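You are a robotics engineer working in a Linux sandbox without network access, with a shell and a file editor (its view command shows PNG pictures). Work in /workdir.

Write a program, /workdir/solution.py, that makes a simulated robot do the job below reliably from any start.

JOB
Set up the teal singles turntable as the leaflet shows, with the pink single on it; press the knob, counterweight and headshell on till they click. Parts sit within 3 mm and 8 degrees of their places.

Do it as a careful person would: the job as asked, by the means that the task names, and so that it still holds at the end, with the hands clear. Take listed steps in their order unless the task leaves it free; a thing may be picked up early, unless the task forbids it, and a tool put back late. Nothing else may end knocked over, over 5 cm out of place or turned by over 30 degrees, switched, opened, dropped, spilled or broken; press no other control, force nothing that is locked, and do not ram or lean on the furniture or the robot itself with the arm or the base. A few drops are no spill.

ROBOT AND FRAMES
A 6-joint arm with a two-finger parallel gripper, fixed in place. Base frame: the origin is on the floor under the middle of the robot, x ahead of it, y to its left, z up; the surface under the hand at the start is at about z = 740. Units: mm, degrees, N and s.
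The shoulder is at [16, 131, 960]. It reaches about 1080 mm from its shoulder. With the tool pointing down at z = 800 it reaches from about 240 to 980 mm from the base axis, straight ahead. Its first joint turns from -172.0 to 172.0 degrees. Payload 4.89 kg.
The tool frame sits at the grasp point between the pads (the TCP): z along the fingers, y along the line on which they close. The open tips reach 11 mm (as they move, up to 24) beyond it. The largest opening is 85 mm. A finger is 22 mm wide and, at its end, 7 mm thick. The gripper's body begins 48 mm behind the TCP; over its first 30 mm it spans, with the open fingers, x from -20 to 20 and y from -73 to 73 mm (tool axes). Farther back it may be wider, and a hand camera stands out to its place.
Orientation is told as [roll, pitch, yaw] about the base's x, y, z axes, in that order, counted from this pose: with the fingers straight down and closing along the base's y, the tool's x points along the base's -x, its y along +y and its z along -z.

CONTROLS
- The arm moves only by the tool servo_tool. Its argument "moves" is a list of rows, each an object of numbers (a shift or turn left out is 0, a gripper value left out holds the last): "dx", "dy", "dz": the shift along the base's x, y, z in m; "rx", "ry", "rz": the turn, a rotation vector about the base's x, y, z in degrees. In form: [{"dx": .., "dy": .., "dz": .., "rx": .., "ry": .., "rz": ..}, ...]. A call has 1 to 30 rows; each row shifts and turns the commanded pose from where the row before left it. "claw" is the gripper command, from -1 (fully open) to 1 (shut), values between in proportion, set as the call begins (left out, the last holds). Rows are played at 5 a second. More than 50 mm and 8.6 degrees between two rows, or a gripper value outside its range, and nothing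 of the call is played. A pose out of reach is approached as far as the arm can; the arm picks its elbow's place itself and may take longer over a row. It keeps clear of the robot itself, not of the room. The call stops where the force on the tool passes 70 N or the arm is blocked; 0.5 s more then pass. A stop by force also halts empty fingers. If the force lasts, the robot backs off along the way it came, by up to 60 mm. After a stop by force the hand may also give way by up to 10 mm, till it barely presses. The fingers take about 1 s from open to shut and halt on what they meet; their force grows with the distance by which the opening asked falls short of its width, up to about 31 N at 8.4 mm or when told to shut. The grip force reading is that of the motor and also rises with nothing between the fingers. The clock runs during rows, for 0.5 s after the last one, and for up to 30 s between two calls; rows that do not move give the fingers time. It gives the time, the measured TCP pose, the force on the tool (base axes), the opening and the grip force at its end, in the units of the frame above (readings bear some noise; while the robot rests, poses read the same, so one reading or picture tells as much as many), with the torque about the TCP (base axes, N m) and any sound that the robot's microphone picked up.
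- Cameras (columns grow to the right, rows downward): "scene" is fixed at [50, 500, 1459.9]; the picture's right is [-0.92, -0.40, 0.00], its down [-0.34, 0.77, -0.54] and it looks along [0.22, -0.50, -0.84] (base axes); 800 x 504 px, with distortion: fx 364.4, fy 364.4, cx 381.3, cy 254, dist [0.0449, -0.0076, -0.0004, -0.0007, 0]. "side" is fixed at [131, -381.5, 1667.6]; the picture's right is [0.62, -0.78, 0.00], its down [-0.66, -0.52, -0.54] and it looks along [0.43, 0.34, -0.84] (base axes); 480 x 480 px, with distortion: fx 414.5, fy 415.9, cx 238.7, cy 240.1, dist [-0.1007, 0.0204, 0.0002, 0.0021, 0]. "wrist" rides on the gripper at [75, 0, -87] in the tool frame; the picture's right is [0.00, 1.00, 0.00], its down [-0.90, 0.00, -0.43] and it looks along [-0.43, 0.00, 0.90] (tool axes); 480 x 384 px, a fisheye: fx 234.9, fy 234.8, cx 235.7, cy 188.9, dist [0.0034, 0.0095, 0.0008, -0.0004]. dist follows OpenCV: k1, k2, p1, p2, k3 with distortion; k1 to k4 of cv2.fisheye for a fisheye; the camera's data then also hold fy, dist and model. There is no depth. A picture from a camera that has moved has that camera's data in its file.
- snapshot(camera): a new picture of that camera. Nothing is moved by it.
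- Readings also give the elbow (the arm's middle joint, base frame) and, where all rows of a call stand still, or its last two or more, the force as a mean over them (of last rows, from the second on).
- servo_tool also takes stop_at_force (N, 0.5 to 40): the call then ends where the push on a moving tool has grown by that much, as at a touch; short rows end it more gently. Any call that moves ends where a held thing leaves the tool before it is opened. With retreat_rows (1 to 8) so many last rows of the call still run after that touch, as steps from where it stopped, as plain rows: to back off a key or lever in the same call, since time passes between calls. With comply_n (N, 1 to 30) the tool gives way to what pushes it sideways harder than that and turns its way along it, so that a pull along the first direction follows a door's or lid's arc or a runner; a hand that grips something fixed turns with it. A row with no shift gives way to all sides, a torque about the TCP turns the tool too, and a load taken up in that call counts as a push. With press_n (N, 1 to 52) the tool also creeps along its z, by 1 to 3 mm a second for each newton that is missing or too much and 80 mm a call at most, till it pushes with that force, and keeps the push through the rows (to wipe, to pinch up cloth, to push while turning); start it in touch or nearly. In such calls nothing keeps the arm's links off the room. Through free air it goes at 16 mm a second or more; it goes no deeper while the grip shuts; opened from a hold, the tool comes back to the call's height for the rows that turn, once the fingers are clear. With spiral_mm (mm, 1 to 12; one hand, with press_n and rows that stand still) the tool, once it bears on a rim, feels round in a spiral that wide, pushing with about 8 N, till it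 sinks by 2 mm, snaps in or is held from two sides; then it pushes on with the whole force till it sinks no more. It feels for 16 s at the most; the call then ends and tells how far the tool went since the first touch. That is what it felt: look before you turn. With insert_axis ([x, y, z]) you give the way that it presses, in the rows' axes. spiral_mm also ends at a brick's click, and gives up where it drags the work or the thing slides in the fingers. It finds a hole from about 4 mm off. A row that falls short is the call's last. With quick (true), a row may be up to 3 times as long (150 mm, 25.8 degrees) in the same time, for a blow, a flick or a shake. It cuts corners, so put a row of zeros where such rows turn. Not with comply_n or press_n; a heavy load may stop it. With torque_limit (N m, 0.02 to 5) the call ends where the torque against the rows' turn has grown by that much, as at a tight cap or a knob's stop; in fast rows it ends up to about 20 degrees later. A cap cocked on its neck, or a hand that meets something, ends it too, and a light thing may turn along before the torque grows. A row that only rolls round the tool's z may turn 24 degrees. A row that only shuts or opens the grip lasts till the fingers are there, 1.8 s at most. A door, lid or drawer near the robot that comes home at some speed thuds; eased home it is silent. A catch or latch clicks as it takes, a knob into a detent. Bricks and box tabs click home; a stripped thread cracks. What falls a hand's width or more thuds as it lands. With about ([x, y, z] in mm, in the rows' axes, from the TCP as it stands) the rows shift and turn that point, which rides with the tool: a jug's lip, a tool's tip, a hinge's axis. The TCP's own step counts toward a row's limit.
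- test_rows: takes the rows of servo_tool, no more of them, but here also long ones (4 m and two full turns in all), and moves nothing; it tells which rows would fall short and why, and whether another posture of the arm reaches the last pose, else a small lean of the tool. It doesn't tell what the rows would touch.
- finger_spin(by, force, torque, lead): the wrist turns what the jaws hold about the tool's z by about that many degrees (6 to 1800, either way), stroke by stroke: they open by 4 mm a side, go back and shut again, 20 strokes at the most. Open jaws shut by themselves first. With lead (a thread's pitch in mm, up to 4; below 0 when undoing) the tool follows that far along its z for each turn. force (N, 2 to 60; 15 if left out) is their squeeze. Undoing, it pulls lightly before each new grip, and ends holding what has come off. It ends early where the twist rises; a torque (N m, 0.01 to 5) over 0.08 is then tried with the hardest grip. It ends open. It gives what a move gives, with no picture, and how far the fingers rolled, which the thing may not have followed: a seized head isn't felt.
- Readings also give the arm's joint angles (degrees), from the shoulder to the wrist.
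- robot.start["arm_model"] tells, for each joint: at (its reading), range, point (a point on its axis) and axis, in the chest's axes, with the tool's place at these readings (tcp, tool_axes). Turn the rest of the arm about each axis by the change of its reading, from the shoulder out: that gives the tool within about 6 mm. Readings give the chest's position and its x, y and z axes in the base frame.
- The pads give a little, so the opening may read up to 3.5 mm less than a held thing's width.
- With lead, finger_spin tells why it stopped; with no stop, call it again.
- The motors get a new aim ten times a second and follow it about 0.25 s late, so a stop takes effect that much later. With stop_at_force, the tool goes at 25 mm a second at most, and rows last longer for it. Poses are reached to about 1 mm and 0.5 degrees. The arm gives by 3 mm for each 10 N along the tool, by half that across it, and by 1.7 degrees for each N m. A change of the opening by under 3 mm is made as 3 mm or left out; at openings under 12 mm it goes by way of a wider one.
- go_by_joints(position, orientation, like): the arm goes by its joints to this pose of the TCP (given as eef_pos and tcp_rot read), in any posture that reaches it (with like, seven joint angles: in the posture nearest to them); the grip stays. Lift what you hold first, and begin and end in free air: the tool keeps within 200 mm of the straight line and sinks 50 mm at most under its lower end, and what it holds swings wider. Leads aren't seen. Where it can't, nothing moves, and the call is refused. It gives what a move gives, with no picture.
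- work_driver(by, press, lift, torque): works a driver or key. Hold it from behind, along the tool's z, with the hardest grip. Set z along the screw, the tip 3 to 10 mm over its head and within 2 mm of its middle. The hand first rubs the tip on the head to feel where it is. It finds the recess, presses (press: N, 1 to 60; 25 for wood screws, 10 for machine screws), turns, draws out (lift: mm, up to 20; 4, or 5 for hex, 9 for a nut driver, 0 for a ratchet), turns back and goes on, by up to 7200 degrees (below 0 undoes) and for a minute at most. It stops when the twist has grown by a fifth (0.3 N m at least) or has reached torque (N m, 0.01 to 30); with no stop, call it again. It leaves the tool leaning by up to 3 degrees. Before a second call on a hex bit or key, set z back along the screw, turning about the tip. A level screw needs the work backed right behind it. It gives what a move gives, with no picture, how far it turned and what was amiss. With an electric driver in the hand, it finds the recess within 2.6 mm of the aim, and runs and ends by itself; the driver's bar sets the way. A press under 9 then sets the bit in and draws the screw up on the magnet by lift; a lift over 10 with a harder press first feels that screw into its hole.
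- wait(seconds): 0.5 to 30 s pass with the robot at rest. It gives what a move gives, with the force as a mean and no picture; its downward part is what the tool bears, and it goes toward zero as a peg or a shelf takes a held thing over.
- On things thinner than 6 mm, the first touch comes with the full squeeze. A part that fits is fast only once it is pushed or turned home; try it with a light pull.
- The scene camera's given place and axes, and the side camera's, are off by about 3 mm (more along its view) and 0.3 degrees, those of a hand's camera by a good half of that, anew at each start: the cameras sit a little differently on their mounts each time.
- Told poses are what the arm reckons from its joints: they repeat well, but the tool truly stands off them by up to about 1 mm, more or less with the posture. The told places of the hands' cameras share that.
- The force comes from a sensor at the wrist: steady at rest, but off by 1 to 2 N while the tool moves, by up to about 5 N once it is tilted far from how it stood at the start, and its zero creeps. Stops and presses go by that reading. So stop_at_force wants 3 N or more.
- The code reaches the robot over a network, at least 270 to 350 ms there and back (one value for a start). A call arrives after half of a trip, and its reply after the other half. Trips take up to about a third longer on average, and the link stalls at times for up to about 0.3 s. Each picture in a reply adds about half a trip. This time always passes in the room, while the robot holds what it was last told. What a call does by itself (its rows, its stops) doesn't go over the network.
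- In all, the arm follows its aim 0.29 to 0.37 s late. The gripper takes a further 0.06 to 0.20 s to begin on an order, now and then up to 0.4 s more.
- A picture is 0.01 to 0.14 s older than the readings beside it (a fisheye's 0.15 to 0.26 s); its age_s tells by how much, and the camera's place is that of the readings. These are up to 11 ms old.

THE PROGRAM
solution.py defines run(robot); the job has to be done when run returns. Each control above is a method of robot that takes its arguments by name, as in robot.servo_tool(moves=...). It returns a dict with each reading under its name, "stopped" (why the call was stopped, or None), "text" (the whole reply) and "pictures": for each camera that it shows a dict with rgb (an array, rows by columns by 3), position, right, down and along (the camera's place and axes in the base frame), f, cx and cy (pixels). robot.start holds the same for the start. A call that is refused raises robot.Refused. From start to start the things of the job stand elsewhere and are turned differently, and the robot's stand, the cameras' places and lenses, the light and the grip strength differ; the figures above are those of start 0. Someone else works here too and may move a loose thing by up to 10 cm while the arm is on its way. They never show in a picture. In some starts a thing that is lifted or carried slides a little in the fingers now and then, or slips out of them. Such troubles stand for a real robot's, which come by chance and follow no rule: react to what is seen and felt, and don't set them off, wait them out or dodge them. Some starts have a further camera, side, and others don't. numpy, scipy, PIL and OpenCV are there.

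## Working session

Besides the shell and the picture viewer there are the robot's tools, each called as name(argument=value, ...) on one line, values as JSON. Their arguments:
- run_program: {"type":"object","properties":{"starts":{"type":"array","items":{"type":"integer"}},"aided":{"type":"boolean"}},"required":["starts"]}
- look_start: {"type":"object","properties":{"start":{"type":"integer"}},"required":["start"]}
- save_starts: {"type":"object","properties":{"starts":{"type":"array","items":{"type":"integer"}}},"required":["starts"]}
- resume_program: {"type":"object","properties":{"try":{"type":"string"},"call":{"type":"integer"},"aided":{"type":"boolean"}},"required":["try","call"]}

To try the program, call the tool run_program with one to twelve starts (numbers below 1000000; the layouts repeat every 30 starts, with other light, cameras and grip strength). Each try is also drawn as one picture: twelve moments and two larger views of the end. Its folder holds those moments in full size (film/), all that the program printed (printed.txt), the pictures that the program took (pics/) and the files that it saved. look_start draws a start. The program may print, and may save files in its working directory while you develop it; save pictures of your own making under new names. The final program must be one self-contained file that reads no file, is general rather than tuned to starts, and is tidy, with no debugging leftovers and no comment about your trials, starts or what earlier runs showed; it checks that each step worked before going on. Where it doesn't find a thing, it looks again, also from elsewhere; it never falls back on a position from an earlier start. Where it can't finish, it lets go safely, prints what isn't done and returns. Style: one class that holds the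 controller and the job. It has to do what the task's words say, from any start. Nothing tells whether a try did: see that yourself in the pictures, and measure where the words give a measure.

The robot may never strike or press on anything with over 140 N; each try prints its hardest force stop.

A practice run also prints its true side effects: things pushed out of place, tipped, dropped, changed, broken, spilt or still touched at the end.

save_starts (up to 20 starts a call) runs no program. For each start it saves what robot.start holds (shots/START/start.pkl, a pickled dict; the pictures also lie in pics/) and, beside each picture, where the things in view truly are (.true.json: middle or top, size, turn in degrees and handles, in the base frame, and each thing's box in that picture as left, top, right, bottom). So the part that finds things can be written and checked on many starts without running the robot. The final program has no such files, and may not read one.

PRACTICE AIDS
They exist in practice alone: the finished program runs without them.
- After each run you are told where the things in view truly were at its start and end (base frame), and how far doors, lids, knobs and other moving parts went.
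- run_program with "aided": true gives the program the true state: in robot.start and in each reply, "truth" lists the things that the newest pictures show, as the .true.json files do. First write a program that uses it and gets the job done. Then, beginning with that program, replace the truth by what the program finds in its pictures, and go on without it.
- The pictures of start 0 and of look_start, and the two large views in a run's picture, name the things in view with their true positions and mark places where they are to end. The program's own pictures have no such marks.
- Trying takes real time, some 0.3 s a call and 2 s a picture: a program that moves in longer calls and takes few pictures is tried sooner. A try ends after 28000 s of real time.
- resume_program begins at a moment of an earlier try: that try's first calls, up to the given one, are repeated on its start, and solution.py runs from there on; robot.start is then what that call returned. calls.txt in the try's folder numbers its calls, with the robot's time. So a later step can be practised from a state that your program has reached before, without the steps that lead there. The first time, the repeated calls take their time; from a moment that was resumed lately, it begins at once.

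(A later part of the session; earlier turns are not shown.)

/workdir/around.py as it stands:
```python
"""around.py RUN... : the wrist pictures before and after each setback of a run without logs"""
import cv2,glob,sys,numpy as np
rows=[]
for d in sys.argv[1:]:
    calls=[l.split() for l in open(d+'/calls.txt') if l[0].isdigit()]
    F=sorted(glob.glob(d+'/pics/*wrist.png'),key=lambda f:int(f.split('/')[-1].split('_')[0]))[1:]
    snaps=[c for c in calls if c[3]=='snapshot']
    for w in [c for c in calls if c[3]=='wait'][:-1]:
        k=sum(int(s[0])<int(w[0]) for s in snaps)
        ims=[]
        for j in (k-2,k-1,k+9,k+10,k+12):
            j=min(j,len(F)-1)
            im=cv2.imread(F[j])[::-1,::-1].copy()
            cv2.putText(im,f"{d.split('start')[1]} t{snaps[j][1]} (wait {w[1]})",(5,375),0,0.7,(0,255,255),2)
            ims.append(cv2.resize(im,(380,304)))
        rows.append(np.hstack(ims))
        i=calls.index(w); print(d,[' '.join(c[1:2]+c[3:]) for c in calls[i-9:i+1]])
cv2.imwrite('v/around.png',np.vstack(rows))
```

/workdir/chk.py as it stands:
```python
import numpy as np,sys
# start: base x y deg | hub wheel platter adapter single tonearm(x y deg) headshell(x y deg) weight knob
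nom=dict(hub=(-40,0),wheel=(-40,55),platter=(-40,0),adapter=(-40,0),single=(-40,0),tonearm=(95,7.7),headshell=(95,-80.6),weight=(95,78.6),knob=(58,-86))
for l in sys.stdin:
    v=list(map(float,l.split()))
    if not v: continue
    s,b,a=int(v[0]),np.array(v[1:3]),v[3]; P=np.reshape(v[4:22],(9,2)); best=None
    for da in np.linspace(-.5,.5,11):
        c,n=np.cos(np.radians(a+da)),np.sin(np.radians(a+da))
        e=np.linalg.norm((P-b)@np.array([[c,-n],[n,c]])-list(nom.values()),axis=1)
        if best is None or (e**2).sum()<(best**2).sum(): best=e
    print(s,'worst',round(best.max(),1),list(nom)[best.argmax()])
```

run_program(starts=[605,613,637,684])

```text
start 605: the program ran to its end; ended at 846 s after 344 calls; force stops 0; side effects: none; picture: runs/051_start605/film.png
truly, at the start (base frame, mm): singles turntable middle [742.0, 24.0, 794.0], turned -98.0 degrees; spindle hub middle [622.0, 495.0, 763.0], turned 4.0 degrees; drive wheel middle [544.0, 414.0, 755.0], turned -34.0 degrees; small platter middle [770.0, 335.0, 758.0], turned -82.0 degrees; centre adapter middle [529.0, 66.0, 753.0], turned -43.0 degrees; pink vinyl single middle [772.0, -250.0, 796.0], turned -90.0 degrees; short tonearm middle [652.0, -300.0, 762.0], turned 156.0 degrees; red headshell middle [580.0, -254.0, 758.0], turned -10.0 degrees; tonearm counterweight middle [582.0, -155.0, 763.0], turned 0.0 degrees; cream speed knob middle [515.0, -184.0, 748.0], turned -120.0 degrees; beige felt board middle [710.0, 50.0, 770.0], turned -90.0 degrees
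truly, at the end (base frame, mm): singles turntable middle [742.0, 24.0, 794.0], turned -98.0 degrees; spindle hub middle [748.0, 63.0, 796.0], turned -66.0 degrees; drive wheel middle [802.0, 56.0, 795.0], turned -68.0 degrees; small platter middle [748.0, 63.0, 802.0], turned -98.0 degrees; centre adapter middle [748.0, 64.0, 816.0], turned -34.0 degrees; pink vinyl single middle [748.0, 64.0, 811.0], turned -90.0 degrees; short tonearm middle [737.0, -71.0, 822.0], turned -98.0 degrees; red headshell middle [649.0, -59.0, 829.0], turned -98.0 degrees; tonearm counterweight middle [807.0, -81.0, 833.0], turned 83.0 degrees; cream speed knob middle [649.0, -21.0, 798.0], turned -112.0 degrees; beige felt board middle [710.0, 50.0, 770.0], turned -90.0 degrees; turntable leaflet middle [1012.0, -50.0, 873.0], turned -89.0 degrees

start 613: the program ran to its end; ended at 830 s after 321 calls; force stops 0; side effects: none; picture: runs/051_start613/film.png
truly, at the start (base frame, mm): singles turntable middle [769.0, -90.0, 794.0], turned 107.0 degrees; spindle hub middle [675.0, 255.0, 782.0], turned -90.0 degrees; drive wheel middle [606.0, 239.0, 755.0], turned 125.0 degrees; small platter middle [820.0, 185.0, 758.0], turned -82.0 degrees; centre adapter middle [671.0, 142.0, 756.0], turned -103.0 degrees; pink vinyl single middle [822.0, -400.0, 796.0], turned -90.0 degrees; short tonearm middle [676.0, -344.0, 762.0], turned -93.0 degrees; red headshell middle [630.0, -404.0, 758.0], turned -10.0 degrees; tonearm counterweight middle [632.0, -305.0, 763.0], turned 0.0 degrees; cream speed knob middle [577.0, -449.0, 748.0], turned -45.0 degrees
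truly, at the end (base frame, mm): singles turntable middle [769.0, -90.0, 794.0], turned 107.0 degrees; spindle hub middle [781.0, -129.0, 796.0], turned -129.0 degrees; drive wheel middle [728.0, -145.0, 795.0], turned 93.0 degrees; small platter middle [781.0, -128.0, 802.0], turned -73.0 degrees; centre adapter middle [781.0, -129.0, 816.0], turned -130.0 degrees; pink vinyl single middle [780.0, -129.0, 811.0], turned -81.0 degrees; short tonearm middle [734.0, -1.0, 822.0], turned 107.0 degrees; red headshell middle [819.0, 24.0, 829.0], turned 107.0 degrees; tonearm counterweight middle [666.0, -22.0, 833.0], turned 101.0 degrees; cream speed knob middle [834.0, -9.0, 798.0], turned -43.0 degrees; beige felt board middle [760.0, -100.0, 770.0], turned -90.0 degrees; turntable leaflet middle [1055.0, -119.0, 873.0], turned -90.0 degrees

start 637: the program ran to its end; ended at 815 s after 329 calls; force stops 0; side effects: none; picture: runs/051_start637/film.png
truly, at the start (base frame, mm): singles turntable middle [824.0, -26.0, 794.0], turned 175.0 degrees; spindle hub middle [748.0, 428.0, 768.0], turned 133.0 degrees; drive wheel middle [664.0, 300.0, 755.0], turned 10.0 degrees; small platter middle [870.0, 285.0, 758.0], turned -82.0 degrees; centre adapter middle [626.0, 54.0, 752.0], turned 138.0 degrees; pink vinyl single middle [872.0, -300.0, 796.0], turned -90.0 degrees; short tonearm middle [742.0, -287.0, 770.0], turned 0.0 degrees; red headshell middle [680.0, -304.0, 758.0], turned -10.0 degrees; tonearm counterweight middle [682.0, -205.0, 763.0], turned 0.0 degrees; cream speed knob middle [721.0, -456.0, 748.0], turned -96.0 degrees
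truly, at the end (base frame, mm): singles turntable middle [824.0, -26.0, 794.0], turned 175.0 degrees; spindle hub middle [864.0, -29.0, 796.0], turned 98.0 degrees; drive wheel middle [859.0, -84.0, 795.0], turned -84.0 degrees; small platter middle [863.0, -30.0, 802.0], turned -4.0 degrees; centre adapter middle [863.0, -30.0, 816.0], turned 137.0 degrees; pink vinyl single middle [863.0, -30.0, 811.0], turned -60.0 degrees; short tonearm middle [728.0, -25.0, 822.0], turned 175.0 degrees; red headshell middle [735.0, 63.0, 829.0], turned 175.0 degrees; tonearm counterweight middle [723.0, -96.0, 833.0], turned 175.0 degrees; cream speed knob middle [774.0, 65.0, 798.0], turned -51.0 degrees; beige felt board middle [810.0, 0.0, 770.0], turned -90.0 degrees; turntable leaflet middle [1107.0, -10.0, 873.0], turned -88.0 degrees

start 684: the program ran to its end; ended at 840 s after 328 calls; force stops 0; side effects: none; picture: runs/051_start684/film.png
truly, at the start (base frame, mm): singles turntable middle [795.0, -53.0, 794.0], turned -2.0 degrees; spindle hub middle [725.0, 355.0, 782.0], turned -90.0 degrees; drive wheel middle [714.0, 426.0, 752.0], turned -8.0 degrees; small platter middle [870.0, 285.0, 758.0], turned -82.0 degrees; centre adapter middle [662.0, 119.0, 756.0], turned -173.0 degrees; pink vinyl single middle [872.0, -300.0, 796.0], turned -90.0 degrees; short tonearm middle [775.0, -441.0, 752.0], turned 101.0 degrees; red headshell middle [680.0, -304.0, 758.0], turned -10.0 degrees; tonearm counterweight middle [682.0, -205.0, 763.0], turned 0.0 degrees; cream speed knob middle [616.0, -277.0, 751.0], turned -89.0 degrees
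truly, at the end (base frame, mm): singles turntable middle [795.0, -53.0, 794.0], turned -2.0 degrees; spindle hub middle [755.0, -51.0, 796.0], turned -122.0 degrees; drive wheel middle [757.0, 4.0, 795.0], turned -150.0 degrees; small platter middle [755.0, -51.0, 802.0], turned 178.0 degrees; centre adapter middle [755.0, -51.0, 816.0], turned 170.0 degrees; pink vinyl single middle [755.0, -51.0, 811.0], turned -70.0 degrees; short tonearm middle [890.0, -48.0, 822.0], turned -2.0 degrees; red headshell middle [888.0, -136.0, 829.0], turned -2.0 degrees; tonearm counterweight middle [892.0, 24.0, 833.0], turned 179.0 degrees; cream speed knob middle [851.0, -140.0, 798.0], turned 150.0 degrees; beige felt board middle [810.0, 0.0, 770.0], turned -90.0 degrees; turntable leaflet middle [1104.0, 51.0, 873.0], turned -90.0 degrees; brown felt board middle [870.0, -170.0, 504.0], turned -90.0 degrees
```

```bash
cd /workdir && python chk.py <<'E'
501 740 100 -90 740 140 795 141 740 140 740 140 739 141 748 5 659 5 819 6 654 42
506 767 -23 -179 807 -22 808 -77 807 -22 808 -23 808 -23 672 -33 670 55 674 -104 707 62
531 740 100 -90 740 140 795 140 741 140 740 140 740 140 748 5 659 4 819 5 654 42
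536 767 -23 -179 807 -22 808 -77 807 -23 807 -23 807 -23 672 -33 670 56 674 -104 707 62
520 770 -13 102 779 -52 724 -63 779 -52 778 -52 778 -51 743 78 830 95 673 64 842 61
490 770 -13 102 778 -52 724 -64 778 -52 778 -52 777 -52 743 78 829 97 673 64 842 61
473 735 -56 -89 734 -16 790 -15 735 -16 734 -16 734 -16 744 -151 656 -154 816 -149 650 -115
475 790 50 -90 790 90 845 90 790 90 790 90 790 90 798 -45 709 -46 869 -44 704 -8
477 703 45 151 738 26 711 -22 738 26 738 25 738 25 617 84 660 161 581 22 694 148
461 640 -50 -90 640 -10 695 -10 640 -10 639 -10 639 -10 648 -146 559 -146 719 -145 554 -108
468 830 -69 174 870 -73 864 -128 869 -73 869 -73 869 -74 735 -66 745 21 727 -137 781 23
478 886 43 84 881 4 827 9 881 4 881 3 881 3 888 138 975 128 817 146 977 92
508 886 43 84 882 3 827 9 882 3 882 3 881 3 888 138 976 130 817 145 977 92
602 840 50 -90 840 90 895 90 841 90 840 90 839 90 848 -45 759 -44 919 -45 754 -8
605 742 24 -98 748 63 802 56 748 63 748 64 748 64 737 -71 649 -59 807 -81 649 -21
613 769 -90 107 781 -129 728 -145 781 -128 781 -129 780 -129 734 -1 819 24 666 -22 834 -9
637 824 -26 175 864 -29 859 -84 863 -30 863 -30 863 -30 728 -25 735 63 723 -96 774 65
684 795 -53 -2 755 -51 757 4 755 -51 755 -51 755 -51 890 -48 888 -136 892 24 851 -140
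E
for r in runs/050_* runs/051_*; do echo "$r waits=$(grep -c ' wait' $r/calls.txt) $(cat $r/printed.txt)"; done; cmp solution.py runs/051_start684/solution.py && echo same; grep -c 'go_by\|snapshot' runs/050_start478/calls.txt; tail -32 runs/050_start478/calls.txt | awk '{printf "%s ", $4}'; echo; timeout 60 python around.py runs/049_start461 runs/049_start477 runs/049_start490 runs/049_start536
```

```text
501 worst 1.3 single
506 worst 1.4 adapter
531 worst 1.1 platter
536 worst 0.8 platter
520 worst 1.4 headshell
490 worst 1.3 single
473 worst 1.5 headshell
475 worst 1.0 headshell
477 worst 1.0 headshell
461 worst 1.0 tonearm
468 worst 1.0 single
478 worst 1.5 headshell
508 worst 1.0 single
602 worst 1.1 headshell
605 worst 0.7 hub
613 worst 1.0 single
637 worst 1.5 headshell
684 worst 1.1 weight
runs/050_start478 waits=1 
runs/050_start508 waits=1 
runs/050_start602 waits=1 
runs/050_start605 waits=9 Not done: wheel, hub, platter, knob, adapter, tonearm, headshell, weight, single (the board is not in sight).
runs/051_start605 waits=1 
runs/051_start613 waits=1 
runs/051_start637 waits=1 
runs/051_start684 waits=1 
same
86
servo_tool servo_tool servo_tool servo_tool servo_tool servo_tool servo_tool servo_tool servo_tool servo_tool servo_tool servo_tool servo_tool servo_tool servo_tool servo_tool go_by_joints servo_tool snapshot servo_tool snapshot servo_tool snapshot servo_tool snapshot servo_tool snapshot servo_tool snapshot wait servo_tool servo_tool 
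runs/049_start461 ['175.9 servo_tool', '176.3 snapshot', '178.0 servo_tool', '181.0 servo_tool', '182.5 servo_tool', '183.9 servo_tool', '185.5 servo_tool', '187.2 servo_tool', '188.9 servo_tool', '191.2 wait']
runs/049_start461 ['234.3 servo_tool', '234.7 snapshot', '243.1 servo_tool', '247.1 servo_tool', '247.5 snapshot', '250.8 servo_tool', '251.2 snapshot', '254.4 servo_tool', '254.8 snapshot', '287.3 wait']
runs/049_start477 ['169.3 servo_tool', '169.7 snapshot', '171.4 servo_tool', '174.2 servo_tool', '175.6 servo_tool', '177.0 servo_tool', '178.3 servo_tool', '180.2 servo_tool', '181.7 servo_tool', '184.1 wait']
runs/049_start490 ['327.0 servo_tool', '328.3 servo_tool', '329.6 servo_tool', '330.9 servo_tool', '332.8 servo_tool', '334.5 servo_tool', '336.2 servo_tool', '337.7 servo_tool', '339.6 servo_tool', '341.9 wait']
runs/049_start536 ['268.7 servo_tool', '269.0 snapshot', '270.6 servo_tool', '273.3 servo_tool', '274.6 servo_tool', '275.9 servo_tool', '278.2 servo_tool', '279.7 servo_tool', '283.1 servo_tool', '285.4 wait']
```

View /workdir/v/around.png

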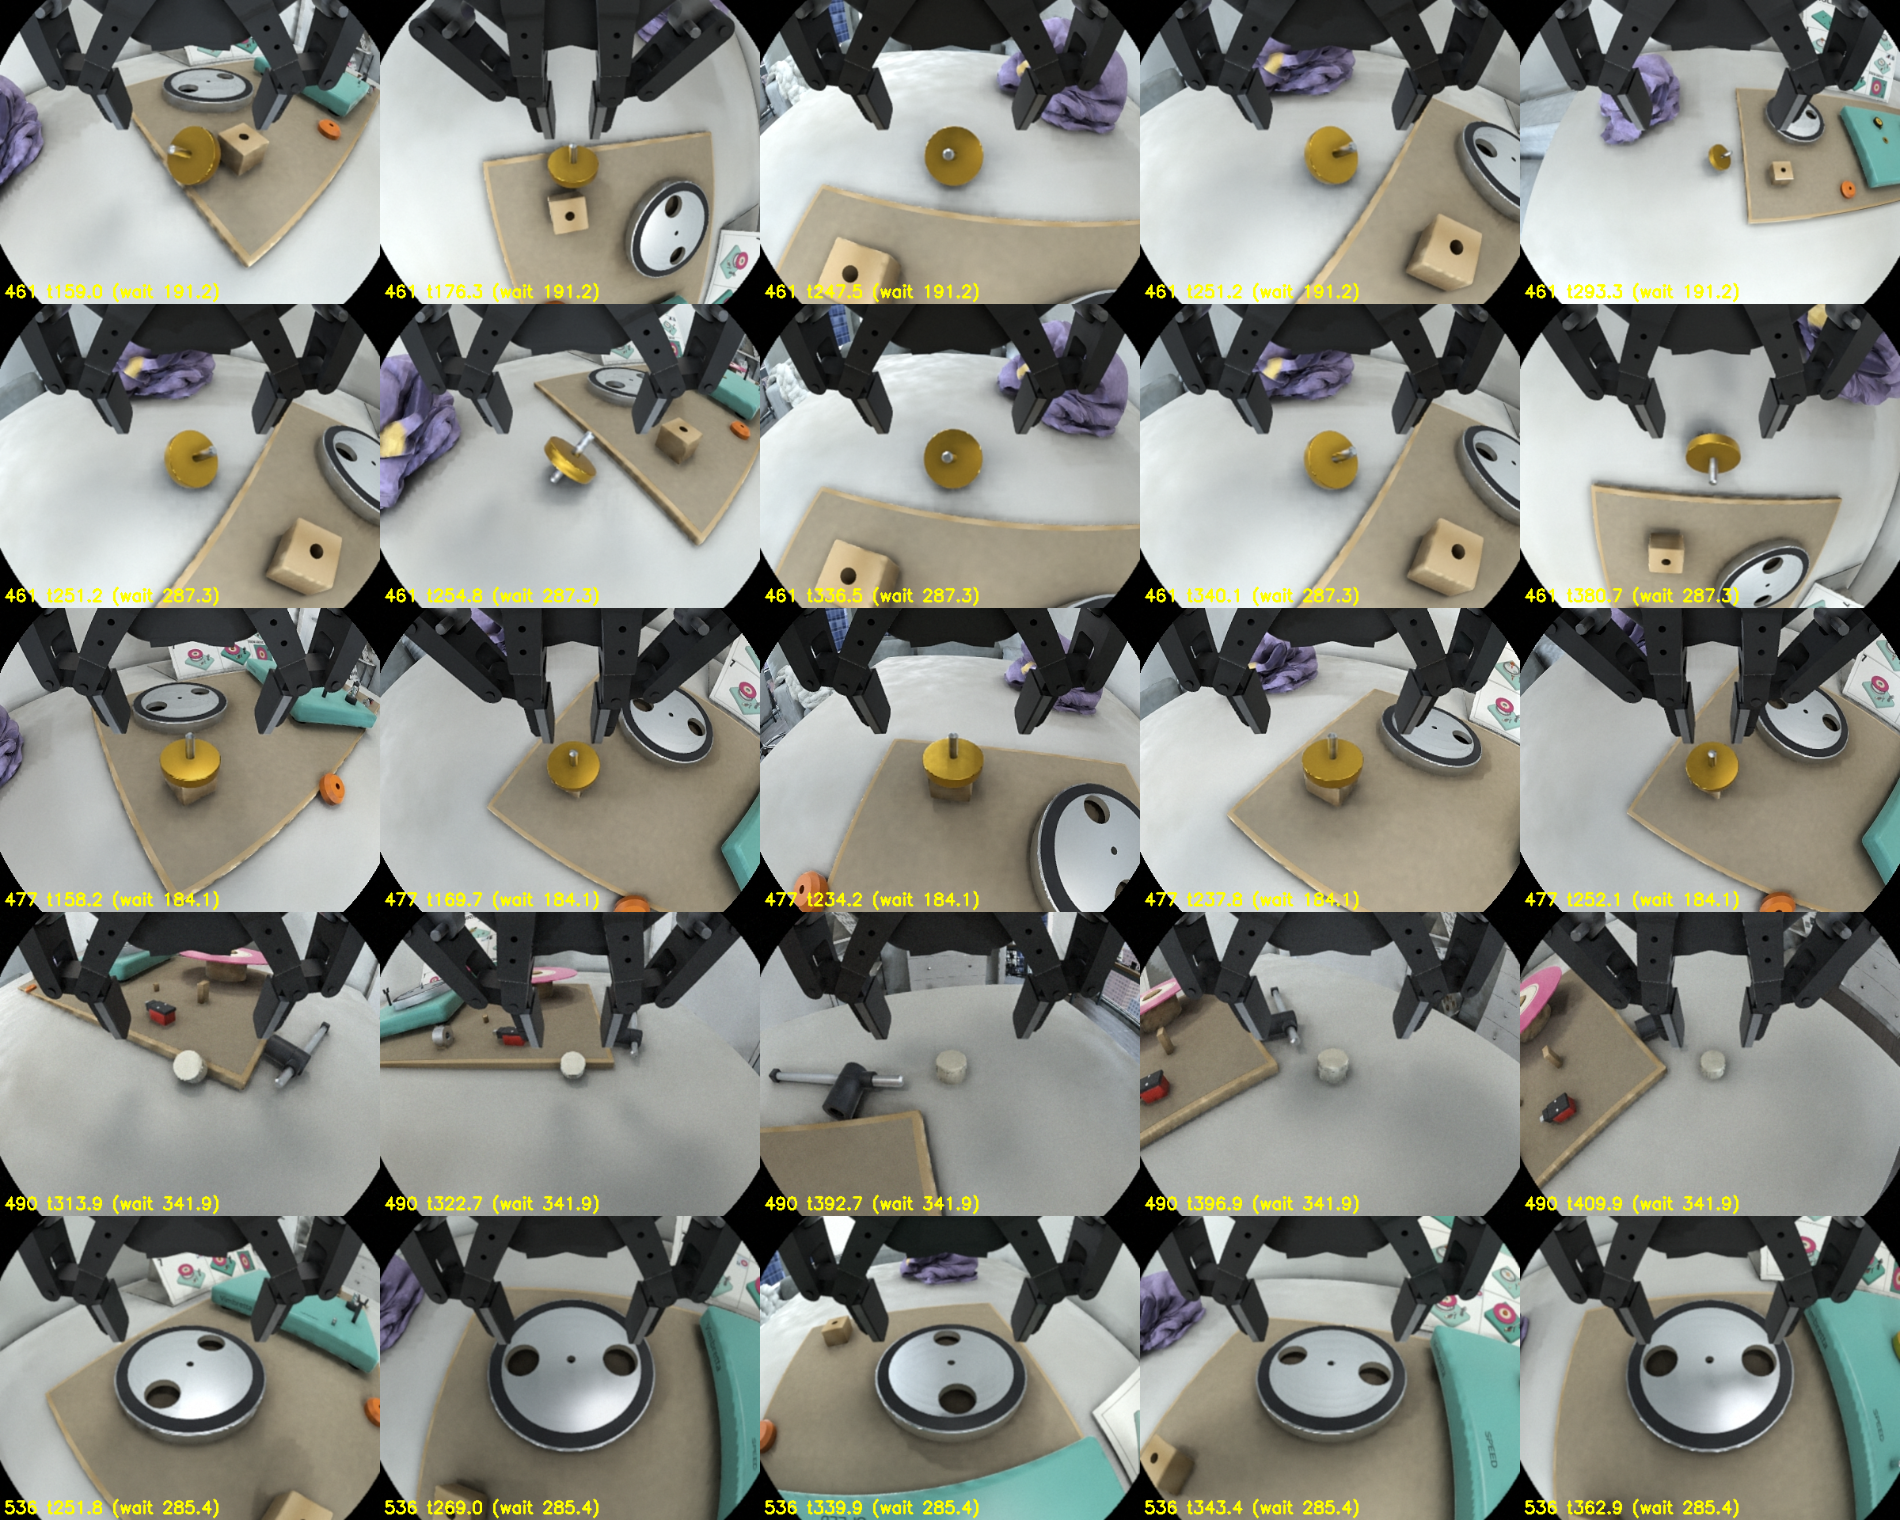

